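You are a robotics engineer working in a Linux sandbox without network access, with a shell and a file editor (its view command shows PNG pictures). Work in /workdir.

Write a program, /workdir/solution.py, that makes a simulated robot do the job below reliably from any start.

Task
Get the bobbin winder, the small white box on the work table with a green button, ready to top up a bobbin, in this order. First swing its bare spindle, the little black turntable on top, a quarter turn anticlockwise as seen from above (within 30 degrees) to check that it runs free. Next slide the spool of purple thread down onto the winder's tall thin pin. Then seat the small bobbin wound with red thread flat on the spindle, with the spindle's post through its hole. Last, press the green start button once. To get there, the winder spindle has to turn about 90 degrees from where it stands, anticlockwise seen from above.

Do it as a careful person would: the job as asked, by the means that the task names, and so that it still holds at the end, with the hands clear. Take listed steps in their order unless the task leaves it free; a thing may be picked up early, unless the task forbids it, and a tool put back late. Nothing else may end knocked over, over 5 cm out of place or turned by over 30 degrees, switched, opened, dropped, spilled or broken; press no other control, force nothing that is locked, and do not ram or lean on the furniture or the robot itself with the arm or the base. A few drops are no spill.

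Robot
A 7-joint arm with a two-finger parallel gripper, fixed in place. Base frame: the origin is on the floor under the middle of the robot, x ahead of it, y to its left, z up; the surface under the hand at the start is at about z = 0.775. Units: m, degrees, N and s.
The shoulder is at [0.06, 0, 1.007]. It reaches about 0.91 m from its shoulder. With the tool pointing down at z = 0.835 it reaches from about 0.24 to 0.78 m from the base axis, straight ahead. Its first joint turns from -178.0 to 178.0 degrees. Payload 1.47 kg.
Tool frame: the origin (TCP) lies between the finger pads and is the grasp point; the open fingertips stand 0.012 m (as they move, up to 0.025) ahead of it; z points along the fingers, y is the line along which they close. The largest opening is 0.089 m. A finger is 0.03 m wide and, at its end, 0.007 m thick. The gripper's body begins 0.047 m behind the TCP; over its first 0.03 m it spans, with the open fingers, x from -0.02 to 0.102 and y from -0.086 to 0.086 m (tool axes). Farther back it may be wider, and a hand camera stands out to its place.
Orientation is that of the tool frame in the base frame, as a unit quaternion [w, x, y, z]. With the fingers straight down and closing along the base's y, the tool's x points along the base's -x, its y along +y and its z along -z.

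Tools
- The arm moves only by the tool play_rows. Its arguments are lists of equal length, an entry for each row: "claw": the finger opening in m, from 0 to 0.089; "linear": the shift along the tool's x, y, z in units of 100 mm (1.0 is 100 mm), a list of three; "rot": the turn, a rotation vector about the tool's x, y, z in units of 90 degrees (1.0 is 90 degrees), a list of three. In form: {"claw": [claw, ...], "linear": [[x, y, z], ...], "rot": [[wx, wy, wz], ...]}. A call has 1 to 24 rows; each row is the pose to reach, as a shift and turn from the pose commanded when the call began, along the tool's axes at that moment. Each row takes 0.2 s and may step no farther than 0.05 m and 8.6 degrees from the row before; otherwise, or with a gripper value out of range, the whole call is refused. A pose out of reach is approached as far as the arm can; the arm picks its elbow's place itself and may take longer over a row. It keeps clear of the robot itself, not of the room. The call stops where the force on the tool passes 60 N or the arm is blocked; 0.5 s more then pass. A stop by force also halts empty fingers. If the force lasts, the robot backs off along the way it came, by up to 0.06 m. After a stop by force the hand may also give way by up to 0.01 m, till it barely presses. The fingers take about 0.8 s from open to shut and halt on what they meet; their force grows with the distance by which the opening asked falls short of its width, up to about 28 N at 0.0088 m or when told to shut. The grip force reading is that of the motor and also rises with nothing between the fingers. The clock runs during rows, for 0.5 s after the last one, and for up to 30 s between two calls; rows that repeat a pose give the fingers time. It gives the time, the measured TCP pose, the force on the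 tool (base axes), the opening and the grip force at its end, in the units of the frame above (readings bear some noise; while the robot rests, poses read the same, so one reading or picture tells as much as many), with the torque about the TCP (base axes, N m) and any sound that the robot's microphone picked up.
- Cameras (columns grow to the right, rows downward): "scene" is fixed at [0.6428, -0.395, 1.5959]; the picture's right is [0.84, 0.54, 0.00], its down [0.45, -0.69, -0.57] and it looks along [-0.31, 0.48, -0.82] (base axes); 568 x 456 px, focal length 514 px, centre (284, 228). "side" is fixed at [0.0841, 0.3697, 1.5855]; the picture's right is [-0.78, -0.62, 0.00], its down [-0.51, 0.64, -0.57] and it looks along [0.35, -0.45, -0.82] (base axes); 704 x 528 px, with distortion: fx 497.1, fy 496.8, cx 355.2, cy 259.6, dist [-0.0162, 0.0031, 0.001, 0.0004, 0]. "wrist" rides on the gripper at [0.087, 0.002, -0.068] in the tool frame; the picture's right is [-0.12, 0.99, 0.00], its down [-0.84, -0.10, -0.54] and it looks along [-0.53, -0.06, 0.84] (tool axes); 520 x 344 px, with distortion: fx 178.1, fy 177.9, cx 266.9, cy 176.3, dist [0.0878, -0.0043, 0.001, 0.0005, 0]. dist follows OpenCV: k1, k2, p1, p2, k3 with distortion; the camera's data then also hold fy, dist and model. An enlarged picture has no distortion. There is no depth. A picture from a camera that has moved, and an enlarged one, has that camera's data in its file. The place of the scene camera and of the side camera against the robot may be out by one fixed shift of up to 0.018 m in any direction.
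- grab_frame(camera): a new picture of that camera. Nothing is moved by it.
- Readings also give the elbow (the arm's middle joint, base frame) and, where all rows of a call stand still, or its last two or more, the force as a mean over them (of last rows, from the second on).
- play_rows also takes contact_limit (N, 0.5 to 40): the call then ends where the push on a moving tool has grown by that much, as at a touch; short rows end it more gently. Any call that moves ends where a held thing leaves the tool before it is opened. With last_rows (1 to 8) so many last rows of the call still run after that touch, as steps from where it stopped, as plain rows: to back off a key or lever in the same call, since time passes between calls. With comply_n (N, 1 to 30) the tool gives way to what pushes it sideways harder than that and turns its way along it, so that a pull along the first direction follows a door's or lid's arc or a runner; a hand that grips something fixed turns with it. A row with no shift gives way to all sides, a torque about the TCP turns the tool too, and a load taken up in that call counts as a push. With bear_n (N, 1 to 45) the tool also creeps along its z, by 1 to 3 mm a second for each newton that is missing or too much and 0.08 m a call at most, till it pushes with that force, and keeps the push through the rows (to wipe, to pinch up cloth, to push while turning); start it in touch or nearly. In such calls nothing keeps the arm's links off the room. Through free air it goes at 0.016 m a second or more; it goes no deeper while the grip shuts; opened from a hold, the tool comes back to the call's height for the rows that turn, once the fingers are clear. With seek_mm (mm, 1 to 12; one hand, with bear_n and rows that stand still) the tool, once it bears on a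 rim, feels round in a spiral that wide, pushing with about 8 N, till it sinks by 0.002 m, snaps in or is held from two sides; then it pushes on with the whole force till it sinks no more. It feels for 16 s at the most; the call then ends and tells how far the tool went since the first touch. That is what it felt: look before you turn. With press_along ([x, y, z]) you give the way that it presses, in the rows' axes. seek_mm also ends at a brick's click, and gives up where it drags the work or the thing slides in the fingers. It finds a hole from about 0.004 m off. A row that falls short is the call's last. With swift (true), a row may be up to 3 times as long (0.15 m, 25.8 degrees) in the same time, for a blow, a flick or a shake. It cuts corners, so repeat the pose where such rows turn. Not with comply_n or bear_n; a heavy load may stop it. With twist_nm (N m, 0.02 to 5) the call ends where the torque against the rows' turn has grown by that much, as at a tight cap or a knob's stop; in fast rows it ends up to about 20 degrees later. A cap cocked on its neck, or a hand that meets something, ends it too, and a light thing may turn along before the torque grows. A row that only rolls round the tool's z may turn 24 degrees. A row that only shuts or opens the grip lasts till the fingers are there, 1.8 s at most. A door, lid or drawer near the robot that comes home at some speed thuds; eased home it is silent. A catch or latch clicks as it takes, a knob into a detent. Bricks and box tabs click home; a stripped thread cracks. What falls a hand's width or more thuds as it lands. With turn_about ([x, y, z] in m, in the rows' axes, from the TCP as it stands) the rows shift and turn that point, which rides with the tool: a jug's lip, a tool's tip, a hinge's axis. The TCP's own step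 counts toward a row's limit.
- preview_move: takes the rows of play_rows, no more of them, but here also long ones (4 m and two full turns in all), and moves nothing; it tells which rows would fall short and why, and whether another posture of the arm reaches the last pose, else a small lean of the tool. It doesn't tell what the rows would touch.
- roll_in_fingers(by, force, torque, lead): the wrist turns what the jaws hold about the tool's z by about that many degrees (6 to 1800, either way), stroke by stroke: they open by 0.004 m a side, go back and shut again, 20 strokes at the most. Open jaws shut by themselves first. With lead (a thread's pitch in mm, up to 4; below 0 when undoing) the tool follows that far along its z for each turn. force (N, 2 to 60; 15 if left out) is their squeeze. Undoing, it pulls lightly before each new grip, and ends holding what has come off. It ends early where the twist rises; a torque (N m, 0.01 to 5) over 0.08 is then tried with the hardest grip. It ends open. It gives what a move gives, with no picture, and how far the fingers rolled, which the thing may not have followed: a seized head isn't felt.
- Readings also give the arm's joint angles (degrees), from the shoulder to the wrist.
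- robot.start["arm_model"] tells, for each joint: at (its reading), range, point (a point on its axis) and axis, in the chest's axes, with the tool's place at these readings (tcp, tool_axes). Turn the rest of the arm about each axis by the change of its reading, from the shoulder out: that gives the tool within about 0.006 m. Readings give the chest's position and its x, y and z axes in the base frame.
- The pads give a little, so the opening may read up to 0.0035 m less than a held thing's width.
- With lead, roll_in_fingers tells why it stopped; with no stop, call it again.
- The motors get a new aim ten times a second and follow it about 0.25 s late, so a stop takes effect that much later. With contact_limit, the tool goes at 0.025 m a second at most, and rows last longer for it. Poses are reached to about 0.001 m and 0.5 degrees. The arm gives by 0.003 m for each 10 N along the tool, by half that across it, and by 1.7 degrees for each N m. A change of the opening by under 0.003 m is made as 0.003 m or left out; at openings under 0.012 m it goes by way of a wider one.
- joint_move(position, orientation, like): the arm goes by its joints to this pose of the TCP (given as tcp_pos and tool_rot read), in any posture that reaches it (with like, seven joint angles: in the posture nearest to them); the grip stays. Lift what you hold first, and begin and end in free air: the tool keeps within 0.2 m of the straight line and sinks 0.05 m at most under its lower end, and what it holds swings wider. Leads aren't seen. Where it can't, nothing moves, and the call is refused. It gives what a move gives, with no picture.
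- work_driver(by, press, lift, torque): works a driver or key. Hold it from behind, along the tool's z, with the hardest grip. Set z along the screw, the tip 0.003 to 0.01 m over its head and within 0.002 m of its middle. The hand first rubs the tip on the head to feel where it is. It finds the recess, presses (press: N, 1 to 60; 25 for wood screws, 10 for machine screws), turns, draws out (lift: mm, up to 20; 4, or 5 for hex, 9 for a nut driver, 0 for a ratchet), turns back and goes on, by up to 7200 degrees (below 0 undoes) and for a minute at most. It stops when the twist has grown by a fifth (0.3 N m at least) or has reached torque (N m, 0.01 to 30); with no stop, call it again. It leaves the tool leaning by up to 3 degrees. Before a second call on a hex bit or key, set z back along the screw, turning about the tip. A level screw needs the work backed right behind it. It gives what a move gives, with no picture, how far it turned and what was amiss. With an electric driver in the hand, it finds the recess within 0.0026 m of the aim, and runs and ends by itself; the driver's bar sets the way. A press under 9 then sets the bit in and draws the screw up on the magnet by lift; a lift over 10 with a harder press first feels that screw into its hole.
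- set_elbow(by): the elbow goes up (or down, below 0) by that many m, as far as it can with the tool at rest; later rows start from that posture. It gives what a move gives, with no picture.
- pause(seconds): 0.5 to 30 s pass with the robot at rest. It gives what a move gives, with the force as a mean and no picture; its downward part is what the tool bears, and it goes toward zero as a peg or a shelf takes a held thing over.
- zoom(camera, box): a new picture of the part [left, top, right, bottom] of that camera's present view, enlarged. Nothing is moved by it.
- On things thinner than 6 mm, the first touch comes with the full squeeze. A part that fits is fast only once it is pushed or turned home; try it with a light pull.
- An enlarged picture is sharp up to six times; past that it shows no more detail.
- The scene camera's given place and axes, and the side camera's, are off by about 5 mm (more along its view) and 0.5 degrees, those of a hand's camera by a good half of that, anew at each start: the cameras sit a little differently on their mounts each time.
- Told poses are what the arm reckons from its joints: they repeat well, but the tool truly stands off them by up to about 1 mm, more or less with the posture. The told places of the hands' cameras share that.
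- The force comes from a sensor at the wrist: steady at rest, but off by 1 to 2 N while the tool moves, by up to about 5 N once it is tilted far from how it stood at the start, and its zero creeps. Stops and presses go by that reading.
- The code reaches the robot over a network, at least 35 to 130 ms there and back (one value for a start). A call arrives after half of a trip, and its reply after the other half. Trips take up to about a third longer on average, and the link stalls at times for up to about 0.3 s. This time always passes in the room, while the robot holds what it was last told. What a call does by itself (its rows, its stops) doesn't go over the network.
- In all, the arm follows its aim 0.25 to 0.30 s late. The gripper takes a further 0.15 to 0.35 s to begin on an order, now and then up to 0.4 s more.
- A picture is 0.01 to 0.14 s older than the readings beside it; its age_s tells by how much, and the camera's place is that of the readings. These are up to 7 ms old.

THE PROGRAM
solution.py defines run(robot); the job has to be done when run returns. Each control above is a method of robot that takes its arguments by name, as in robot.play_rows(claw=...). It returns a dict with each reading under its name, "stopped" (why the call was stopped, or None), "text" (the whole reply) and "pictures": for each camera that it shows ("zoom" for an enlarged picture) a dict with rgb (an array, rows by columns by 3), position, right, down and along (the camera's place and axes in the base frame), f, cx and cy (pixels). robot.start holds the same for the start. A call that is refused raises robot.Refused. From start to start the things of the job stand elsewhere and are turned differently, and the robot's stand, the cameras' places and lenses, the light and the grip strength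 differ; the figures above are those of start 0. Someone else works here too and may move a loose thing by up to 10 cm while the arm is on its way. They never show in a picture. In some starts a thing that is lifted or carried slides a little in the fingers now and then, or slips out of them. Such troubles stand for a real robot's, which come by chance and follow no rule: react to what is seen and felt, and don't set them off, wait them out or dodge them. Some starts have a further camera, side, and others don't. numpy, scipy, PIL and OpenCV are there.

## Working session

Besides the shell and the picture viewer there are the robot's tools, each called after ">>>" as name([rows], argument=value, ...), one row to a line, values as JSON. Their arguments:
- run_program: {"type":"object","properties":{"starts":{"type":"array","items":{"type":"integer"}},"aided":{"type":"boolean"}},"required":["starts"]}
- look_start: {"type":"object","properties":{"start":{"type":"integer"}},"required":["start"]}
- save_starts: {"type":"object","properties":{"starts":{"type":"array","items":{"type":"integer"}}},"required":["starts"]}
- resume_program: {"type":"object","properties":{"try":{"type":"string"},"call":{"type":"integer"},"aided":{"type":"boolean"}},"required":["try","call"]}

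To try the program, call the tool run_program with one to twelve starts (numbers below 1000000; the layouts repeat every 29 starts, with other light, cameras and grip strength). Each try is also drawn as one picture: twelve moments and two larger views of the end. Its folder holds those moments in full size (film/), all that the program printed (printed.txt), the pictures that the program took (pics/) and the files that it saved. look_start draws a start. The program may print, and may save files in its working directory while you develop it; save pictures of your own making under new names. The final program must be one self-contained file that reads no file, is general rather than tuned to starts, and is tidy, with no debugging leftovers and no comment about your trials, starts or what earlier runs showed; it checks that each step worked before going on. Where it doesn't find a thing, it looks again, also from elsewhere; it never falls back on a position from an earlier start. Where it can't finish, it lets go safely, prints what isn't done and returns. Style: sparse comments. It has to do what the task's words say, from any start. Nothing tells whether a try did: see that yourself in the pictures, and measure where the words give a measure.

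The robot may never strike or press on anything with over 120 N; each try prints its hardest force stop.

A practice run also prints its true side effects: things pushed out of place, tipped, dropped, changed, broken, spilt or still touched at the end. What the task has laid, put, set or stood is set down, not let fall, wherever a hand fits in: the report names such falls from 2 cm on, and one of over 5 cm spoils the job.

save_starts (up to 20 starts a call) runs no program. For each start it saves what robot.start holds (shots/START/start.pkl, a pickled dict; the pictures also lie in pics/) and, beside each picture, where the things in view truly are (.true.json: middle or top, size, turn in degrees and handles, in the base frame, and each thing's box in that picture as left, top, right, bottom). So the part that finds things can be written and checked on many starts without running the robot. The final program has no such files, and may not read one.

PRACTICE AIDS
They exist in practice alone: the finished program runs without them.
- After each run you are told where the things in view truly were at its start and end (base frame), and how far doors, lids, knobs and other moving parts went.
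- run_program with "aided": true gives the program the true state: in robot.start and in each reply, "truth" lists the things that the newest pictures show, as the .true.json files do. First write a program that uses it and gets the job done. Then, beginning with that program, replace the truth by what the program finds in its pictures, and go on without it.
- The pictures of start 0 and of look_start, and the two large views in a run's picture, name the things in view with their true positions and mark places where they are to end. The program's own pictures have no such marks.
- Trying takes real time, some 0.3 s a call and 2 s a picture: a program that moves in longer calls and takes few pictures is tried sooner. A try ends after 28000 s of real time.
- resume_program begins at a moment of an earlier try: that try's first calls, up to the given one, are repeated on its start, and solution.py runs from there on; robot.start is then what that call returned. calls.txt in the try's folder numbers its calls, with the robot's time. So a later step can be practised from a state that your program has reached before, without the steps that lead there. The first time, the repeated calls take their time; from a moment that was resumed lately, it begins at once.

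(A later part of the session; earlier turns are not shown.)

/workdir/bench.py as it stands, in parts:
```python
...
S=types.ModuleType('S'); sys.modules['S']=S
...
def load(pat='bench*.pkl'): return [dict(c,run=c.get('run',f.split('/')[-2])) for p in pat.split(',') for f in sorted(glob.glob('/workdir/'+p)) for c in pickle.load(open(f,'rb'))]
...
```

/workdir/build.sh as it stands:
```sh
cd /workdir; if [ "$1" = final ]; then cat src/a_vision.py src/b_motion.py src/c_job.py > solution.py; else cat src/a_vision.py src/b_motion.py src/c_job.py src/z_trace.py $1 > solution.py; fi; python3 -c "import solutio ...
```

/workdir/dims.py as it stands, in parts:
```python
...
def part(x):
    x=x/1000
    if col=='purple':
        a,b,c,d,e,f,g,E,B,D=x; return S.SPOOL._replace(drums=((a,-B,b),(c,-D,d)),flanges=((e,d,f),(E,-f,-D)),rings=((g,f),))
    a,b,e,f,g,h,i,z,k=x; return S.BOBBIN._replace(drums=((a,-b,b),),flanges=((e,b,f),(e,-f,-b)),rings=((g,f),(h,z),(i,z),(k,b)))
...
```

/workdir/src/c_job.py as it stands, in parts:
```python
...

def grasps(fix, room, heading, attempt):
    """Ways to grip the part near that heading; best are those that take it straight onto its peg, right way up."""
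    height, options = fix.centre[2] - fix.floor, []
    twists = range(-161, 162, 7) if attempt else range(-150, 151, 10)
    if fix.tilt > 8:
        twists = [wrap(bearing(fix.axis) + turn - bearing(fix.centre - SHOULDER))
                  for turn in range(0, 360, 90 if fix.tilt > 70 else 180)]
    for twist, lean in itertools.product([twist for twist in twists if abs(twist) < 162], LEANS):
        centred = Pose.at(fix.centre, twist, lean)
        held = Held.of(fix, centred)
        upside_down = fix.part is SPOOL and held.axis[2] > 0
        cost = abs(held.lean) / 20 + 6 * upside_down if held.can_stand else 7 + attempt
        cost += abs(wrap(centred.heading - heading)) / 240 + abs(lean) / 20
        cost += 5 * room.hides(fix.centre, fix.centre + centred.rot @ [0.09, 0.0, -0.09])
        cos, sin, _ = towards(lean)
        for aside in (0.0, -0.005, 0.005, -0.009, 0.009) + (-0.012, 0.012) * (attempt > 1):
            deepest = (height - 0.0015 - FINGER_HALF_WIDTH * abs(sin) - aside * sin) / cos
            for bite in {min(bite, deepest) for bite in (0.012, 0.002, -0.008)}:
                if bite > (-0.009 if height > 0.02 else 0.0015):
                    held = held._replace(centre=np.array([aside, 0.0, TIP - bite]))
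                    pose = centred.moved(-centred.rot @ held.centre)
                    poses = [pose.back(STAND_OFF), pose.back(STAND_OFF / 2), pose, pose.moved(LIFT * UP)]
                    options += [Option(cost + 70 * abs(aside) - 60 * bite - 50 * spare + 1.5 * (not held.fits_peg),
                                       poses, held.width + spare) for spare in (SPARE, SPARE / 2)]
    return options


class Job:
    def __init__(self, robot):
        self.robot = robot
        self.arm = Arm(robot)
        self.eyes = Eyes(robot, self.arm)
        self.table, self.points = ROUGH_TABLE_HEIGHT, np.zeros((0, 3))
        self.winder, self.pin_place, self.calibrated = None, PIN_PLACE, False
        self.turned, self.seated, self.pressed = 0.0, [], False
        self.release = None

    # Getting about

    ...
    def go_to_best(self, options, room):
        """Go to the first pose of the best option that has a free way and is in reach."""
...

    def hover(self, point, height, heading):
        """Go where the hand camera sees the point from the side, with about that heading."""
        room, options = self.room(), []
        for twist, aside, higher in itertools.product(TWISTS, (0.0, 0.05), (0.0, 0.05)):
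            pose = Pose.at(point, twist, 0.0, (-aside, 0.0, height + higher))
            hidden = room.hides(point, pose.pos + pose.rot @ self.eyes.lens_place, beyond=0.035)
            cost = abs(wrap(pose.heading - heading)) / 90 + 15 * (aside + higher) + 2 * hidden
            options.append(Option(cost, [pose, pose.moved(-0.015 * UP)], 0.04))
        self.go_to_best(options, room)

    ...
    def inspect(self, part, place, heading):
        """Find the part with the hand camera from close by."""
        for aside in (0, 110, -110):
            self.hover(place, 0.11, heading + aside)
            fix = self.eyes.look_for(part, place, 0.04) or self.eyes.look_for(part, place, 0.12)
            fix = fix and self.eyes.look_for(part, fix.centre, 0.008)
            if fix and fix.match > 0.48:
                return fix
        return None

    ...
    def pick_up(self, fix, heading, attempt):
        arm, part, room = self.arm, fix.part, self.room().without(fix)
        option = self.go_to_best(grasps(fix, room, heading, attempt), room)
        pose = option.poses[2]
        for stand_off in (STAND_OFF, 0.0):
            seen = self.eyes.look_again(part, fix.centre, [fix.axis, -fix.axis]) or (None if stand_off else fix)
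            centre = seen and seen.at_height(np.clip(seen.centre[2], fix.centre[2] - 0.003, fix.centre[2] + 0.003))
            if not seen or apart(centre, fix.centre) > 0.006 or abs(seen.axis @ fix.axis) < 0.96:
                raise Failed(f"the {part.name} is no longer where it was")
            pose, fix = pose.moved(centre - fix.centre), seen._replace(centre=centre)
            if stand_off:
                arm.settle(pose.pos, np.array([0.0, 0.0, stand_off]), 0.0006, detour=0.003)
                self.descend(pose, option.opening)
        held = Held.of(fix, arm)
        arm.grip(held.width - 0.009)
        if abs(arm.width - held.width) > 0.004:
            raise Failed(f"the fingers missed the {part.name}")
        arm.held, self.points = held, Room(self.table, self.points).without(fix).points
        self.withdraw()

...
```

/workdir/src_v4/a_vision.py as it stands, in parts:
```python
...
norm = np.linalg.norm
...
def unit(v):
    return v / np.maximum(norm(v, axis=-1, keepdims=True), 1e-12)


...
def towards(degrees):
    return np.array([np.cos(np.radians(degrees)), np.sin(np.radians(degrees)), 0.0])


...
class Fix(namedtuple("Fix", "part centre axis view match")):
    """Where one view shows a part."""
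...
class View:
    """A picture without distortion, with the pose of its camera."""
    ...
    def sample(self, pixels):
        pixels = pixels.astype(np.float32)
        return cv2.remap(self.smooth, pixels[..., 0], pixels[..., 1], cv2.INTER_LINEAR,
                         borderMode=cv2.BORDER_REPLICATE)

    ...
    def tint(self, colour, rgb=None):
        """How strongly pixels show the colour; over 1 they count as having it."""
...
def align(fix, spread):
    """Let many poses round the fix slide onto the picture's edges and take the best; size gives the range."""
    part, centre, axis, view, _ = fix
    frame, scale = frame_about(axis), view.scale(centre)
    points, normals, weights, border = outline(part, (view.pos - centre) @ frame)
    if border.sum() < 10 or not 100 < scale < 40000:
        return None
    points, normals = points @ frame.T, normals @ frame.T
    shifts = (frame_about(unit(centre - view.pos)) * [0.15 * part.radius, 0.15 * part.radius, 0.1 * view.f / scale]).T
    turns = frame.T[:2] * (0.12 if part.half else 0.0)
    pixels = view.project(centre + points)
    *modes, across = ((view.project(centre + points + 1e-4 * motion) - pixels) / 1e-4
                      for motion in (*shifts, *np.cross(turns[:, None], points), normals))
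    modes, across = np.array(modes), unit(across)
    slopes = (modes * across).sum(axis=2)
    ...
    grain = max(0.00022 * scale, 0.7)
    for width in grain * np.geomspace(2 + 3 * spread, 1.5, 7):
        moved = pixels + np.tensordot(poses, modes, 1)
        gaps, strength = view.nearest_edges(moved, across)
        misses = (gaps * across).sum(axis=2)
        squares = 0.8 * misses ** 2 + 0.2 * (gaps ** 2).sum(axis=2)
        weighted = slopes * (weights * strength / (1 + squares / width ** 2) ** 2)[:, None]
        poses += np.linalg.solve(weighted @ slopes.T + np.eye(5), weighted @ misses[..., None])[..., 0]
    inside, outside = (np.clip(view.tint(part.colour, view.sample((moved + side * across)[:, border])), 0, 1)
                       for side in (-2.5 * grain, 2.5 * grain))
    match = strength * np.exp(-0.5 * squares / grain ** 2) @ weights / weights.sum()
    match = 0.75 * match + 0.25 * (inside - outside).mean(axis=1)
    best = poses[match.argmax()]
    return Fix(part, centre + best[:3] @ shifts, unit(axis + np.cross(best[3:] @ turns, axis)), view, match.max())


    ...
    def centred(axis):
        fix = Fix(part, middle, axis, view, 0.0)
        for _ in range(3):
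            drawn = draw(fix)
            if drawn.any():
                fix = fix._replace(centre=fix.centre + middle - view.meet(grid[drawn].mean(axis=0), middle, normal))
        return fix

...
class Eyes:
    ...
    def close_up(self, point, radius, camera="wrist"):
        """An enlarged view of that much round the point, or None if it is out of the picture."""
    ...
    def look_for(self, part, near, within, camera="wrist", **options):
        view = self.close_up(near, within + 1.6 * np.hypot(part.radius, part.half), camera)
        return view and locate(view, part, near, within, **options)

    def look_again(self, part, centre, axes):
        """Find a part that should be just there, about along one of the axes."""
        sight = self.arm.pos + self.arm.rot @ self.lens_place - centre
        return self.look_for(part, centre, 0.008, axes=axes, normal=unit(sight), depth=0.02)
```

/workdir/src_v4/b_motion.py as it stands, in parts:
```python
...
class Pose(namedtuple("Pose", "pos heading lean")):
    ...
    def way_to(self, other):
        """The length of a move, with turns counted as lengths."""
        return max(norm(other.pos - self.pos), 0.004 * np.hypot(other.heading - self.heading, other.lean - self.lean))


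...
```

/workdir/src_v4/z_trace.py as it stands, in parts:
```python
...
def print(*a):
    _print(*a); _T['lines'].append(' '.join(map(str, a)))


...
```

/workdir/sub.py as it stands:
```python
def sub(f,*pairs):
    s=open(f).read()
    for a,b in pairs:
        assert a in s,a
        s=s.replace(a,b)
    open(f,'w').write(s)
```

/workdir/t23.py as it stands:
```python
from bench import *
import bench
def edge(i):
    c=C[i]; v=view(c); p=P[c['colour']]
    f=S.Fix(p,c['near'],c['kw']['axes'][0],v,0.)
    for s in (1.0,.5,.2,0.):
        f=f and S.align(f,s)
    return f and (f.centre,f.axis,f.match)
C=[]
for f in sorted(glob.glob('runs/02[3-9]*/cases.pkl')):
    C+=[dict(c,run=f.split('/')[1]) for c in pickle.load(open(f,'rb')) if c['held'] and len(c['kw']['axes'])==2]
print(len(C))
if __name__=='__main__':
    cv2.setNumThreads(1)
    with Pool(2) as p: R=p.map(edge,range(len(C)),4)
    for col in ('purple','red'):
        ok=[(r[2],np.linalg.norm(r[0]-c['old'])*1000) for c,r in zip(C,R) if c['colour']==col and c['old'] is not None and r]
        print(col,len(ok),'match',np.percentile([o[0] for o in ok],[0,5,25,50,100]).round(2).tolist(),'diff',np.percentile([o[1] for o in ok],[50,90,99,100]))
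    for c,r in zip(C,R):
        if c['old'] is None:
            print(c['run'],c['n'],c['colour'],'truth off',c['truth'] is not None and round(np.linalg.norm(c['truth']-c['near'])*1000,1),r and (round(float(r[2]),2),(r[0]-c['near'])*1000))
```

View /workdir/pics/m.png

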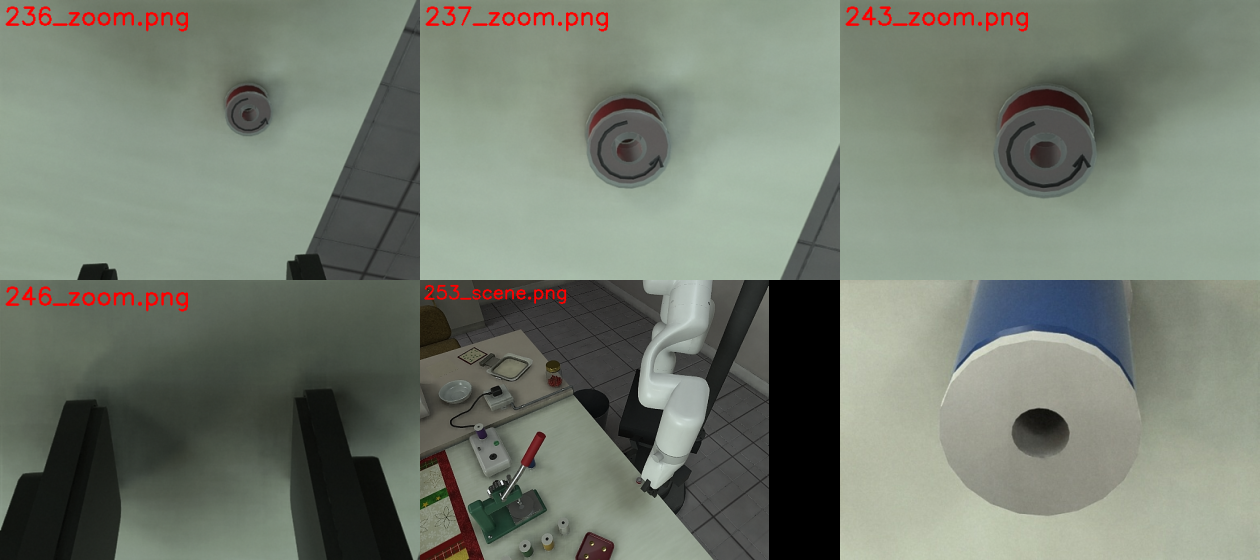

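```bash
cd /workdir && python3 - <<'E'
from sub import sub
sub('src/a_vision.py',
("    if border.sum() < 10 or not 100 < scale < 40000:\n","    if len(points) < 10 or not 100 < scale < 40000:\n"),
("""    inside, outside = (np.clip(view.tint(part.colour, view.sample((moved + side * across)[:, border])), 0, 1)
                       for side in (-2.5 * grain, 2.5 * grain))
    match = strength * np.exp(-0.5 * squares / grain ** 2) @ weights / weights.sum()
    match = 0.75 * match + 0.25 * (inside - outside).mean(axis=1)
""","""    inside, outside = (np.clip(view.tint(part.colour, view.sample(moved + side * across)), 0, 1)
                       for side in (-2.5 * grain, 2.5 * grain))
    match = strength * np.exp(-0.5 * squares / grain ** 2) @ weights / weights.sum()
    match = 0.75 * match + 0.25 * (inside - outside) @ border / max(10, border.sum())
"""),
("""        return self.look_for(part, centre, 0.008, axes=axes, normal=unit(sight), depth=0.02)
""","""        return self.look_for(part, centre, 0.008, axes=axes, normal=unit(sight), depth=0.02)

    def confirm(self, fix):
        \"\"\"Find a part that hasn't moved by its outline alone; seen along its axis, it shows little colour.\"\"\"
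        view = self.close_up(fix.centre, 0.008 + 1.6 * np.hypot(fix.part.radius, fix.part.half))
        fix = view and fix._replace(view=view)
        for spread in (1.0, 0.5, 0.2, 0.0):
            fix = fix and align(fix, spread)
        return fix if fix and fix.match > 0.3 else None
"""))
sub('src/c_job.py',
("""            seen = self.eyes.look_again(part, fix.centre, [fix.axis, -fix.axis]) or (None if stand_off else fix)
""","""            seen = self.eyes.look_again(part, fix.centre, [fix.axis, -fix.axis])
            seen = seen or (self.eyes.confirm(fix) if stand_off else fix)
"""),
("def hover(self, point, height, heading):","def hover(self, point, height, heading, best_aside=0.0):"),
("15 * (aside + higher) + 2 * hidden","15 * (abs(aside - best_aside) + higher) + 2 * hidden"),
("            self.hover(place, 0.11, heading + aside)\n","            self.hover(place, 0.11, heading + aside, best_aside=0.05)\n"),
("def grasps(fix, room, heading, attempt):","def grasps(fix, room, heading, attempt, tried):"),
("""        cos, sin, _ = towards(lean)
        for aside in""","""        cost += 2 * sum(norm(old.pos - centred.pos) < 0.005 and centred.way_to(old) < 0.1 for old in tried)
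        cos, sin, _ = towards(lean)
        for aside in"""),
("""        option = self.go_to_best(grasps(fix, room, heading, attempt), room)
        pose = option.poses[2]
""","""        option = self.go_to_best(grasps(fix, room, heading, attempt, self.grasps_tried), room)
        pose = option.poses[2]
        self.grasps_tried.append(pose._replace(pos=fix.centre))
"""),
("        self.release = None\n\n    # Getting","        self.release, self.grasps_tried = None, []\n\n    # Getting"))
E
bash build.sh; awk 'length>120' src/[abc]*.py
cat > t24.py <<'E'
import json,glob,cv2,numpy as np, solution as S
np.set_printoptions(suppress=True,precision=1)
for n in (181,232,281,319,371,555,604):
    f=f'runs/028_start18/pics/{n}_zoom'
    d=json.load(open(f+'.json')); d['rgb']=cv2.imread(f+'.png')[:,:,::-1]
    v=S.View(d,np.array([.08,0,-.07])); fix=S.Fix(S.SPOOL,np.array([.514,.416,.777]),S.UP,v,0)
    for s in (1,.5,.2,0): fix=fix and S.align(fix,s)
    print(n,fix.centre*1000,round(fix.tilt,1),round(fix.match,2))
E
python3 t24.py; python3 t23.py
```

```text
1439 solution.py
181 [516.5 416.9 779.5] 0.3 0.53
232 [516.2 417.1 779.5] 0.2 0.51
281 [512.  417.3 779.5] 0.3 0.47
319 [516.5 416.7 779.6] 0.2 0.53
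371 [512.4 418.  779.5] 0.3 0.54
555 [516.5 416.9 779.2] 0.3 0.53
604 [512.5 418.1 779.4] 0.3 0.53
138
purple 66 match [0.41, 0.46, 0.62, 0.69, 0.81] diff [0.  0.  2.1 5.3]
red 62 match [0.66, 0.72, 0.8, 0.82, 0.88] diff [0. 0. 0. 0.]
025_start91 41 purple truth off 53.1 (0.02, array([12.1, -5.6, 10.7]))
026_start72 99 red truth off 0.8 (0.55, array([-0.2, -0.4, -0.2]))
026_start88 40 purple truth off 73.5 (0.03, array([ 3.5,  2.9, 21.2]))
026_start92 110 red truth off 0.9 (0.23, array([ -67.3,    2.4, -108.8]))
027_start101 40 purple truth off 56.4 (0.05, array([ 14.7, -11.8,   6.1]))
027_start94 110 red truth off 31.8 (0.07, array([ -0.6, -36. ,  43. ]))
029_start18 45 purple truth off 80.8 (0.01, array([ -8.6, -19.2, -18.2]))
029_start21 40 purple truth off 0.6 (0.52, array([ 0.1, -0.1,  0.5]))
029_start21 55 purple truth off 0.3 (0.48, array([ 0.2, -0. , -0.6]))
029_start21 70 purple truth off 0.4 (0.51, array([ 0.1,  0.1, -0.3]))
```

```bash
cd /workdir && cat > t25.py <<'E'
from bench import *
import bench
bench.C=C=load(sys.argv[1])
if __name__=='__main__':
    cv2.setNumThreads(1)
    with Pool(2) as p: R=p.map(do,range(len(C)),4)
    print(len(C))
    for c,(r,t,_) in zip(C,R):
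        if (r is None)!=(c['old'] is None) or (r and np.linalg.norm(r[0]-c['old'])>.0005):
            print(c['run'],c['n'],c['colour'],c['cam'],c['old'] is not None and c['old']*1000,r and (r[0]*1000,round(float(r[2]),2)),c['truth'] is not None and c['truth']*1000)
E
time python3 t25.py 'runs/02[679]*/cases.pkl'
```

```text
1020
026_start72 99 red wrist False (array([288.8, 469.2, 746.3]), 0.55) [289. 469. 746.]
real	6m41.055s
user	12m46.893s
sys	0m20.056s
```

>>> run_program(starts=[18,21,44,45,46,47,48,49,50], aided=true)

```text
start 18: the program ran to its end; ended at 574 s after 343 calls; force stops 0; side effects: none; picture: runs/030_start18/film.png
truly, at the start (base frame, m): winder spindle middle [0.594, 0.363, 0.798], turned to -0.0 degrees (shut 0.0, open 360.0); thread spool middle [0.514, 0.416, 0.777], turned 97.0 degrees; winder spool pin top [0.653, 0.289, 0.795], turned -141.0 degrees; wound bobbin middle [0.324, 0.463, 0.756], turned -64.0 degrees; winder bobbin seat top [0.594, 0.363, 0.797], turned -141.0 degrees; winder start button middle [0.601, 0.311, 0.798], slid to -0.0 (shut 0.0, open 0.003); snap press lever middle [0.438, 0.51, 0.979], turned to -0.0 degrees (shut 0.0, open 50.0); press ram middle [0.464, 0.509, 0.872], slid to -0.0 (shut 0.0, open 0.024); thread spool middle [0.334, 0.553, 0.777], turned -112.0 degrees; thread spool middle [0.479, 0.355, 0.777], turned 77.0 degrees; thread spool middle [0.368, 0.599, 0.777], turned -150.0 degrees; snap stud middle [0.239, 0.581, 0.756], turned -102.0 degrees; snap stud middle [0.206, 0.588, 0.756], turned -102.0 degrees; stud dish middle [0.226, 0.601, 0.756], turned -102.0 degrees; snap stud middle [0.246, 0.614, 0.756], turned -102.0 degrees; thread spool middle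 [0.42, 0.621, 0.777], turned 43.0 degrees
truly, at the end (base frame, m): winder spindle middle [0.594, 0.363, 0.798], turned to 84.6 degrees (shut 0.0, open 360.0); thread spool middle [0.654, 0.289, 0.822], turned -92.0 degrees; winder spool pin top [0.653, 0.289, 0.795], turned -141.0 degrees; wound bobbin middle [0.594, 0.363, 0.803], turned -6.0 degrees; winder bobbin seat top [0.594, 0.363, 0.797], turned -141.0 degrees; winder start button middle [0.601, 0.311, 0.798], slid to -0.0 (shut 0.0, open 0.003); snap press lever middle [0.438, 0.51, 0.979], turned to -0.0 degrees (shut 0.0, open 50.0); lid middle [0.527, 0.035, 0.866], turned 165.0 degrees; bead jar middle [0.527, 0.035, 0.824], turned 165.0 degrees; press ram middle [0.464, 0.509, 0.872], slid to -0.0 (shut 0.0, open 0.024)
truly, parts that move: winder spindle turns from 0 (shut) to 360 (open) degrees: -0 at the start, -0 to 90.4 on the way, 84.6 at the end; winder start button slides from 0 (shut) to 3 (open) mm: -0 at the start, -0 to 3 on the way, -0 at the end; snap press lever turns from 0 (shut) to 50 (open) degrees: -0 at the start, -0 to -0 on the way, -0 at the end; press ram slides from 0 (shut) to 24 (open) mm: -0 at the start, -0 to -0 on the way, -0 at the end; sewing machine presser foot slides from 0 (shut) to 18 (open) mm: 0.3 at the start, 0.3 to 0.3 on the way, 0.3 at the end
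Trying to slide the spool onto the pin: the purple spool is no longer where it was.
The winder is ready and started.
END calls 343 pictures 86

start 21: the program ran to its end; ended at 549 s after 352 calls; force stops 0; side effects: none; picture: runs/030_start21/film.png
truly, at the start (base frame, m): winder spindle middle [0.435, 0.506, 0.788], turned to -0.0 degrees (shut 0.0, open 360.0); thread spool middle [0.352, 0.427, 0.768], turned 163.0 degrees; winder spool pin top [0.51, 0.447, 0.786], turned -128.0 degrees; wound bobbin middle [0.015, 0.653, 0.747], turned -67.0 degrees; winder bobbin seat top [0.435, 0.506, 0.788], turned -128.0 degrees; winder start button middle [0.454, 0.457, 0.788], slid to -0.0 (shut 0.0, open 0.003); bobbin winder plug middle [0.567, 0.262, 0.806], turned 142.0 degrees; snap press lever middle [0.25, 0.614, 0.97], turned to -0.0 degrees (shut 0.0, open 50.0); thread spool middle [0.325, 0.472, 0.768], turned 90.0 degrees; bobbin winder middle [0.47, 0.478, 0.786], turned -128.0 degrees; lid middle [0.453, 0.087, 0.857], turned -84.0 degrees; bobbin winder cord middle [0.618, 0.38, 0.782]; press ram middle [0.276, 0.619, 0.862], slid to -0.0 (shut 0.0, open 0.024); bead jar middle [0.453, 0.087, 0.814], turned -84.0 degrees; bead dish middle [0.741, 0.323, 0.786], turned -106.0 degrees
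truly, at the end (base frame, m): winder spindle middle [0.434, 0.505, 0.788], turned to 91.7 degrees (shut 0.0, open 360.0); thread spool middle [0.51, 0.448, 0.813], turned 167.0 degrees; winder spool pin top [0.509, 0.447, 0.786], turned -128.0 degrees; wound bobbin middle [0.435, 0.506, 0.794], turned -7.0 degrees; winder bobbin seat top [0.434, 0.505, 0.788], turned -128.0 degrees; winder start button middle [0.453, 0.456, 0.788], slid to -0.0 (shut 0.0, open 0.003); snap press lever middle [0.25, 0.614, 0.97], turned to -0.0 degrees (shut 0.0, open 50.0); lid middle [0.453, 0.087, 0.857], turned -84.0 degrees; press ram middle [0.276, 0.619, 0.862], slid to -0.0 (shut 0.0, open 0.024)
truly, parts that move: winder spindle turns from 0 (shut) to 360 (open) degrees: -0 at the start, -0 to 91.8 on the way, 91.7 at the end; winder start button slides from 0 (shut) to 3 (open) mm: -0 at the start, -0 to 3 on the way, -0 at the end; snap press lever turns from 0 (shut) to 50 (open) degrees: -0 at the start, -0 to -0 on the way, -0 at the end; press ram slides from 0 (shut) to 24 (open) mm: -0 at the start, -0 to -0 on the way, -0 at the end; sewing machine foot lever turns from 0 (shut) to 55 (open) degrees: 0.8 at the start, 0.8 to 0.8 on the way, 0.8 at the end; sewing machine presser foot slides from 0 (shut) to 18 (open) mm: 0.3 at the start, 0.3 to 0.3 on the way, 0.3 at the end; accessory tray slides from 0 (shut) to 120 (open) mm: 0 at the start, 0 to 0 on the way, 0 at the end
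The winder is ready and started.
END calls 352 pictures 111

start 44: the program ran to its end; ended at 536 s after 336 calls; force stops 0; side effects: none; picture: runs/030_start44/film.png
truly, at the start (base frame, m): winder spindle middle [0.535, 0.382, 0.8], turned to -0.0 degrees (shut 0.0, open 360.0); thread spool middle [0.166, 0.264, 0.78], turned 8.0 degrees; winder spool pin top [0.594, 0.308, 0.798], turned -141.0 degrees; wound bobbin middle [0.442, 0.434, 0.759], turned 30.0 degrees; winder bobbin seat top [0.535, 0.382, 0.8], turned -141.0 degrees; winder start button middle [0.542, 0.33, 0.8], slid to -0.0 (shut 0.0, open 0.003); snap press lever middle [0.378, 0.528, 0.982], turned to -0.0 degrees (shut 0.0, open 50.0); press ram middle [0.405, 0.527, 0.874], slid to -0.0 (shut 0.0, open 0.024); thread spool middle [0.42, 0.373, 0.78], turned 78.0 degrees; thread spool middle [0.274, 0.57, 0.78], turned -112.0 degrees; thread spool middle [0.307, 0.616, 0.78], turned -150.0 degrees; bobbin winder middle [0.563, 0.347, 0.798], turned -141.0 degrees; thread spool middle [0.36, 0.639, 0.78], turned 43.0 degrees; snap stud middle [0.195, 0.596, 0.759], turned -118.0 degrees; snap stud middle [0.21, 0.625, 0.759], turned -118.0 degrees; thread spool middle [0.396, 0.681, 0.78], turned -162.0 degrees
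truly, at the end (base frame, m): winder spindle middle [0.534, 0.382, 0.8], turned to 94.4 degrees (shut 0.0, open 360.0); thread spool middle [0.594, 0.308, 0.825], turned 4.0 degrees; winder spool pin top [0.594, 0.308, 0.798], turned -141.0 degrees; wound bobbin middle [0.534, 0.382, 0.806], turned 31.0 degrees; winder bobbin seat top [0.534, 0.382, 0.8], turned -141.0 degrees; winder start button middle [0.542, 0.33, 0.8], slid to -0.0 (shut 0.0, open 0.003); snap press lever middle [0.378, 0.528, 0.982], turned to -0.0 degrees (shut 0.0, open 50.0); press ram middle [0.405, 0.527, 0.874], slid to -0.0 (shut 0.0, open 0.024); lid middle [0.471, -0.035, 0.869], turned -167.0 degrees; thread spool middle [0.42, 0.373, 0.78], turned 78.0 degrees
truly, parts that move: winder spindle turns from 0 (shut) to 360 (open) degrees: -0 at the start, -0 to 94.5 on the way, 94.4 at the end; winder start button slides from 0 (shut) to 3 (open) mm: -0 at the start, -0 to 3 on the way, -0 at the end; snap press lever turns from 0 (shut) to 50 (open) degrees: -0 at the start, -0 to -0 on the way, -0 at the end; press ram slides from 0 (shut) to 24 (open) mm: -0 at the start, -0 to -0 on the way, -0 at the end; sewing machine foot lever turns from 0 (shut) to 55 (open) degrees: 0.8 at the start, 0.8 to 0.8 on the way, 0.8 at the end; sewing machine presser foot slides from 0 (shut) to 18 (open) mm: 0.3 at the start, 0.3 to 0.3 on the way, 0.3 at the end
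Trying to slide the spool onto the pin: the purple spool is no longer where it was.
The winder is ready and started.
END calls 336 pictures 89

start 45: the program ran to its end; ended at 431 s after 284 calls; force stops 0; side effects: none; picture: runs/030_start45/film.png
truly, at the start (base frame, m): winder spindle middle [0.512, 0.5, 0.79], turned to -0.0 degrees (shut 0.0, open 360.0); thread spool middle [0.394, 0.275, 0.77], turned 29.0 degrees; winder spool pin top [0.584, 0.437, 0.788], turned -131.0 degrees; wound bobbin middle [0.011, 0.504, 0.749], turned -21.0 degrees; winder bobbin seat top [0.512, 0.5, 0.79], turned -131.0 degrees; winder start button middle [0.528, 0.45, 0.79], slid to -0.0 (shut 0.0, open 0.003); lid middle [0.462, 0.097, 0.859], turned -172.0 degrees; bead jar middle [0.462, 0.097, 0.816], turned -172.0 degrees; bobbin winder plug middle [0.633, 0.249, 0.808], turned 139.0 degrees; thread spool middle [0.401, 0.47, 0.77], turned 88.0 degrees; bobbin winder middle [0.546, 0.47, 0.788], turned -131.0 degrees; bobbin winder cord middle [0.689, 0.365, 0.784]; cream hoop middle [0.71, 0.057, 0.779], turned -9.0 degrees; snap press lever middle [0.332, 0.616, 0.972], turned to -0.0 degrees (shut 0.0, open 50.0); bead dish middle [0.793, 0.28, 0.788], turned 175.0 degrees
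truly, at the end (base frame, m): winder spindle middle [0.512, 0.5, 0.79], turned to 88.4 degrees (shut 0.0, open 360.0); thread spool middle [0.584, 0.438, 0.815], turned 25.0 degrees; winder spool pin top [0.584, 0.437, 0.788], turned -131.0 degrees; wound bobbin middle [0.512, 0.5, 0.796], turned -69.0 degrees; winder bobbin seat top [0.512, 0.5, 0.79], turned -131.0 degrees; winder start button middle [0.528, 0.45, 0.79], slid to -0.0 (shut 0.0, open 0.003); snap press lever middle [0.332, 0.616, 0.972], turned to -0.0 degrees (shut 0.0, open 50.0); lid middle [0.462, 0.097, 0.859], turned -172.0 degrees
truly, parts that move: winder spindle turns from 0 (shut) to 360 (open) degrees: -0 at the start, -0 to 89.7 on the way, 88.4 at the end; winder start button slides from 0 (shut) to 3 (open) mm: -0 at the start, -0 to 3 on the way, -0 at the end; snap press lever turns from 0 (shut) to 50 (open) degrees: -0 at the start, -0 to -0 on the way, -0 at the end; press ram slides from 0 (shut) to 24 (open) mm: -0 at the start, -0 to -0 on the way, -0 at the end; sewing machine foot lever turns from 0 (shut) to 55 (open) degrees: 0.8 at the start, 0.8 to 0.8 on the way, 0.8 at the end; sewing machine presser foot slides from 0 (shut) to 18 (open) mm: 0.3 at the start, 0.3 to 0.3 on the way, 0.3 at the end
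The winder is ready and started.
END calls 284 pictures 70

start 46: the program ran to its end; ended at 467 s after 309 calls; force stops 0; side effects: none; picture: runs/030_start46/film.png
truly, at the start (base frame, m): winder spindle middle [0.517, 0.431, 0.8], turned to -0.0 degrees (shut 0.0, open 360.0); thread spool middle [0.449, 0.202, 0.78], turned 146.0 degrees; winder spool pin top [0.578, 0.358, 0.798], turned -140.0 degrees; wound bobbin middle [0.145, 0.531, 0.759], turned 21.0 degrees; winder bobbin seat top [0.517, 0.431, 0.8], turned -140.0 degrees; winder start button middle [0.525, 0.38, 0.8], slid to -0.0 (shut 0.0, open 0.003); snap press lever middle [0.359, 0.576, 0.982], turned to -0.0 degrees (shut 0.0, open 50.0); thread spool middle [0.403, 0.421, 0.78], turned 78.0 degrees; press ram middle [0.385, 0.575, 0.874], slid to -0.0 (shut 0.0, open 0.024); thread spool middle [0.254, 0.616, 0.78], turned -111.0 degrees; lid middle [0.417, 0.029, 0.869], turned -109.0 degrees; bobbin winder middle [0.546, 0.397, 0.798], turned -140.0 degrees; thread spool middle [0.287, 0.663, 0.78], turned -149.0 degrees; bead jar middle [0.417, 0.029, 0.826], turned -109.0 degrees; thread spool middle [0.339, 0.686, 0.78], turned 44.0 degrees
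truly, at the end (base frame, m): winder spindle middle [0.517, 0.432, 0.8], turned to 90.5 degrees (shut 0.0, open 360.0); thread spool middle [0.578, 0.359, 0.825], turned -167.0 degrees; winder spool pin top [0.578, 0.358, 0.798], turned -141.0 degrees; wound bobbin middle [0.517, 0.432, 0.806], turned 24.0 degrees; winder bobbin seat top [0.517, 0.432, 0.8], turned -141.0 degrees; winder start button middle [0.525, 0.38, 0.8], slid to -0.0 (shut 0.0, open 0.003); snap press lever middle [0.359, 0.576, 0.982], turned to -0.0 degrees (shut 0.0, open 50.0); lid middle [0.417, 0.029, 0.869], turned -109.0 degrees; press ram middle [0.385, 0.575, 0.874], slid to -0.0 (shut 0.0, open 0.024); bobbin winder plug middle [0.595, 0.165, 0.818], turned 130.0 degrees
truly, parts that move: winder spindle turns from 0 (shut) to 360 (open) degrees: -0 at the start, -0 to 90.5 on the way, 90.5 at the end; winder start button slides from 0 (shut) to 3 (open) mm: -0 at the start, -0 to 3 on the way, -0 at the end; snap press lever turns from 0 (shut) to 50 (open) degrees: -0 at the start, -0 to -0 on the way, -0 at the end; press ram slides from 0 (shut) to 24 (open) mm: -0 at the start, -0 to -0 on the way, -0 at the end
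Trying to seat the bobbin: the place is out of the hand camera's view.
The winder is ready and started.
END calls 309 pictures 84

start 47: the program ran to its end; ended at 554 s after 335 calls; force stops 0; side effects: none; picture: runs/030_start47/film.png
truly, at the start (base frame, m): winder spindle middle [0.594, 0.363, 0.798], turned to -0.0 degrees (shut 0.0, open 360.0); thread spool middle [0.514, 0.416, 0.777], turned 97.0 degrees; winder spool pin top [0.653, 0.289, 0.795], turned -141.0 degrees; wound bobbin middle [0.324, 0.463, 0.756], turned -64.0 degrees; winder bobbin seat top [0.594, 0.363, 0.797], turned -141.0 degrees; winder start button middle [0.601, 0.311, 0.798], slid to -0.0 (shut 0.0, open 0.003); snap press lever middle [0.438, 0.51, 0.979], turned to -0.0 degrees (shut 0.0, open 50.0); press ram middle [0.464, 0.509, 0.872], slid to -0.0 (shut 0.0, open 0.024); thread spool middle [0.479, 0.355, 0.777], turned 77.0 degrees; thread spool middle [0.334, 0.553, 0.777], turned -112.0 degrees; thread spool middle [0.368, 0.599, 0.777], turned -150.0 degrees; snap stud middle [0.239, 0.581, 0.756], turned -102.0 degrees; bobbin winder middle [0.622, 0.328, 0.795], turned -141.0 degrees; lid middle [0.527, 0.035, 0.866], turned 165.0 degrees; thread spool middle [0.42, 0.621, 0.777], turned 43.0 degrees; snap stud middle [0.206, 0.588, 0.756], turned -102.0 degrees
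truly, at the end (base frame, m): winder spindle middle [0.594, 0.363, 0.798], turned to 78.6 degrees (shut 0.0, open 360.0); thread spool middle [0.654, 0.29, 0.822], turned 51.0 degrees; winder spool pin top [0.653, 0.289, 0.795], turned -142.0 degrees; wound bobbin middle [0.594, 0.363, 0.804], turned -61.0 degrees; winder bobbin seat top [0.594, 0.363, 0.797], turned -142.0 degrees; winder start button middle [0.601, 0.311, 0.798], slid to -0.0 (shut 0.0, open 0.003); snap press lever middle [0.438, 0.51, 0.979], turned to -0.0 degrees (shut 0.0, open 50.0); lid middle [0.527, 0.035, 0.866], turned 165.0 degrees; bead jar middle [0.527, 0.035, 0.824], turned 165.0 degrees; press ram middle [0.464, 0.509, 0.872], slid to -0.0 (shut 0.0, open 0.024); thread spool middle [0.479, 0.355, 0.777], turned 77.0 degrees
truly, parts that move: winder spindle turns from 0 (shut) to 360 (open) degrees: -0 at the start, -0 to 90.6 on the way, 78.6 at the end; winder start button slides from 0 (shut) to 3 (open) mm: -0 at the start, -0 to 3 on the way, -0 at the end; snap press lever turns from 0 (shut) to 50 (open) degrees: -0 at the start, -0 to -0 on the way, -0 at the end; press ram slides from 0 (shut) to 24 (open) mm: -0 at the start, -0 to -0 on the way, -0 at the end; sewing machine foot lever turns from 0 (shut) to 55 (open) degrees: 0.8 at the start, 0.8 to 0.8 on the way, 0.8 at the end
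Trying to slide the spool onto the pin: the fingers missed the purple spool.
The winder is ready and started.
END calls 335 pictures 86

start 48: the program ran to its end; ended at 994 s after 556 calls; force stops 0; side effects: none; picture: runs/030_start48/film.png
truly, at the start (base frame, m): winder spindle middle [0.531, 0.454, 0.786], turned to -0.0 degrees (shut 0.0, open 360.0); thread spool middle [0.365, 0.366, 0.765], turned -84.0 degrees; winder spool pin top [0.6, 0.389, 0.783], turned -133.0 degrees; wound bobbin middle [0.046, 0.591, 0.744], turned 76.0 degrees; winder bobbin seat top [0.531, 0.454, 0.785], turned -133.0 degrees; winder start button middle [0.545, 0.403, 0.786], slid to -0.0 (shut 0.0, open 0.003); lid middle [0.503, 0.112, 0.854], turned -127.0 degrees; bead jar middle [0.503, 0.112, 0.812], turned -127.0 degrees; bobbin winder plug middle [0.641, 0.199, 0.803], turned 137.0 degrees; cream hoop middle [0.677, -0.05, 0.774], turned -49.0 degrees; thread spool middle [0.418, 0.429, 0.765], turned 85.0 degrees; bobbin winder cord middle [0.702, 0.312, 0.78]; bobbin winder middle [0.563, 0.423, 0.784], turned -133.0 degrees; bead dish middle [0.795, 0.21, 0.784], turned 172.0 degrees
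truly, at the end (base frame, m): winder spindle middle [0.53, 0.454, 0.786], turned to 88.9 degrees (shut 0.0, open 360.0); thread spool middle [0.601, 0.388, 0.81], turned -35.0 degrees; winder spool pin top [0.599, 0.389, 0.783], turned -133.0 degrees; wound bobbin middle [0.53, 0.454, 0.791], turned 59.0 degrees; winder bobbin seat top [0.53, 0.454, 0.785], turned -133.0 degrees; winder start button middle [0.545, 0.404, 0.786], slid to -0.0 (shut 0.0, open 0.003); snap press lever middle [0.355, 0.577, 0.968], turned to -0.0 degrees (shut 0.0, open 50.0); lid middle [0.503, 0.112, 0.854], turned -127.0 degrees; press ram middle [0.382, 0.58, 0.86], slid to -0.0 (shut 0.0, open 0.024); bead jar middle [0.503, 0.112, 0.812], turned -127.0 degrees
truly, parts that move: winder spindle turns from 0 (shut) to 360 (open) degrees: -0 at the start, -0 to 89.7 on the way, 88.9 at the end; winder start button slides from 0 (shut) to 3 (open) mm: -0 at the start, -0 to 3 on the way, -0 at the end; snap press lever turns from 0 (shut) to 50 (open) degrees: -0 at the start, -0 to -0 on the way, -0 at the end; press ram slides from 0 (shut) to 24 (open) mm: -0 at the start, -0 to -0 on the way, -0 at the end; sewing machine presser foot slides from 0 (shut) to 18 (open) mm: 0.3 at the start, 0.3 to 0.3 on the way, 0.3 at the end
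Trying to slide the spool onto the pin: the purple spool slipped out of the fingers.
Trying to slide the spool onto the pin: the purple spool needs another grip.
Trying to slide the spool onto the pin: the purple spool needs another grip.
Trying to slide the spool onto the pin: the purple spool slipped out of the fingers.
Trying to slide the spool onto the pin: the purple spool slipped out of the fingers.
Trying to slide the spool onto the pin: the purple spool can't be lined up.
The winder is ready and started.
END calls 556 pictures 170

start 49: the program ran to its end; ended at 475 s after 299 calls; force stops 0; side effects: none; picture: runs/030_start49/film.png
truly, at the start (base frame, m): winder spindle middle [0.546, 0.484, 0.794], turned to -0.0 degrees (shut 0.0, open 360.0); thread spool middle [0.488, 0.275, 0.774], turned 176.0 degrees; winder spool pin top [0.609, 0.413, 0.792], turned -138.0 degrees; wound bobbin middle [0.055, 0.542, 0.753], turned 63.0 degrees; winder bobbin seat top [0.546, 0.484, 0.794], turned -138.0 degrees; winder start button middle [0.556, 0.433, 0.795], slid to -0.0 (shut 0.0, open 0.003); lid middle [0.52, 0.124, 0.863], turned -94.0 degrees; snap press lever middle [0.382, 0.623, 0.976], turned to -0.0 degrees (shut 0.0, open 50.0); bead jar middle [0.52, 0.124, 0.821], turned -94.0 degrees; thread spool middle [0.432, 0.47, 0.774], turned 80.0 degrees; press ram middle [0.409, 0.623, 0.869], slid to -0.0 (shut 0.0, open 0.024); bobbin winder plug middle [0.633, 0.221, 0.812], turned 132.0 degrees; bobbin winder middle [0.576, 0.451, 0.792], turned -138.0 degrees
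truly, at the end (base frame, m): winder spindle middle [0.546, 0.484, 0.794], turned to 89.2 degrees (shut 0.0, open 360.0); thread spool middle [0.608, 0.414, 0.819], turned -140.0 degrees; winder spool pin top [0.609, 0.413, 0.792], turned -138.0 degrees; wound bobbin middle [0.546, 0.484, 0.8], turned 38.0 degrees; winder bobbin seat top [0.546, 0.484, 0.794], turned -138.0 degrees; winder start button middle [0.555, 0.433, 0.795], slid to -0.0 (shut 0.0, open 0.003); snap press lever middle [0.382, 0.623, 0.976], turned to -0.0 degrees (shut 0.0, open 50.0); lid middle [0.52, 0.124, 0.863], turned -94.0 degrees
truly, parts that move: winder spindle turns from 0 (shut) to 360 (open) degrees: -0 at the start, -0 to 90.4 on the way, 89.2 at the end; winder start button slides from 0 (shut) to 3 (open) mm: -0 at the start, -0 to 3 on the way, -0 at the end; snap press lever turns from 0 (shut) to 50 (open) degrees: -0 at the start, -0 to -0 on the way, -0 at the end; press ram slides from 0 (shut) to 24 (open) mm: -0 at the start, -0 to -0 on the way, -0 at the end; sewing machine foot lever turns from 0 (shut) to 55 (open) degrees: 0.8 at the start, 0.8 to 0.8 on the way, 0.8 at the end
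The winder is ready and started.
END calls 299 pictures 73

start 50: the program ran to its end; ended at 625 s after 397 calls; force stops 0; side effects: none; picture: runs/030_start50/film.png
truly, at the start (base frame, m): winder spindle middle [0.435, 0.506, 0.788], turned to -0.0 degrees (shut 0.0, open 360.0); thread spool middle [0.352, 0.427, 0.768], turned 163.0 degrees; winder spool pin top [0.51, 0.447, 0.786], turned -128.0 degrees; wound bobbin middle [0.015, 0.653, 0.747], turned -67.0 degrees; winder bobbin seat top [0.435, 0.506, 0.788], turned -128.0 degrees; winder start button middle [0.454, 0.457, 0.788], slid to -0.0 (shut 0.0, open 0.003); snap press lever middle [0.25, 0.614, 0.97], turned to -0.0 degrees (shut 0.0, open 50.0); thread spool middle [0.139, 0.632, 0.768], turned -99.0 degrees; press ram middle [0.276, 0.619, 0.862], slid to -0.0 (shut 0.0, open 0.024); snap stud middle [0.063, 0.677, 0.747], turned -128.0 degrees; snap stud middle [0.036, 0.698, 0.747], turned -128.0 degrees; thread spool middle [0.162, 0.684, 0.768], turned -137.0 degrees; stud dish middle [0.06, 0.701, 0.747], turned -128.0 degrees; snap stud middle [0.084, 0.703, 0.747], turned -128.0 degrees; snap stud middle [0.057, 0.724, 0.747], turned -128.0 degrees; thread spool middle [0.325, 0.472, 0.768], turned 90.0 degrees
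truly, at the end (base frame, m): winder spindle middle [0.435, 0.506, 0.788], turned to 90.5 degrees (shut 0.0, open 360.0); thread spool middle [0.51, 0.448, 0.813], turned 127.0 degrees; winder spool pin top [0.509, 0.447, 0.786], turned -128.0 degrees; wound bobbin middle [0.435, 0.506, 0.794], turned -76.0 degrees; winder bobbin seat top [0.435, 0.506, 0.788], turned -128.0 degrees; winder start button middle [0.453, 0.457, 0.788], slid to -0.0 (shut 0.0, open 0.003); snap press lever middle [0.25, 0.614, 0.97], turned to -0.0 degrees (shut 0.0, open 50.0); lid middle [0.453, 0.087, 0.857], turned -84.0 degrees; press ram middle [0.276, 0.619, 0.862], slid to -0.0 (shut 0.0, open 0.024)
truly, parts that move: winder spindle turns from 0 (shut) to 360 (open) degrees: -0 at the start, -0 to 90.6 on the way, 90.5 at the end; winder start button slides from 0 (shut) to 3 (open) mm: -0 at the start, -0 to 3 on the way, -0 at the end; snap press lever turns from 0 (shut) to 50 (open) degrees: -0 at the start, -0 to -0 on the way, -0 at the end; press ram slides from 0 (shut) to 24 (open) mm: -0 at the start, -0 to -0 on the way, -0 at the end; sewing machine foot lever turns from 0 (shut) to 55 (open) degrees: 0.8 at the start, 0.8 to 0.8 on the way, 0.8 at the end; sewing machine presser foot slides from 0 (shut) to 18 (open) mm: 0.3 at the start, 0.3 to 0.3 on the way, 0.3 at the end
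Trying to seat the bobbin: the red bobbin slipped out of the fingers.
The winder is ready and started.
END calls 397 pictures 136
```

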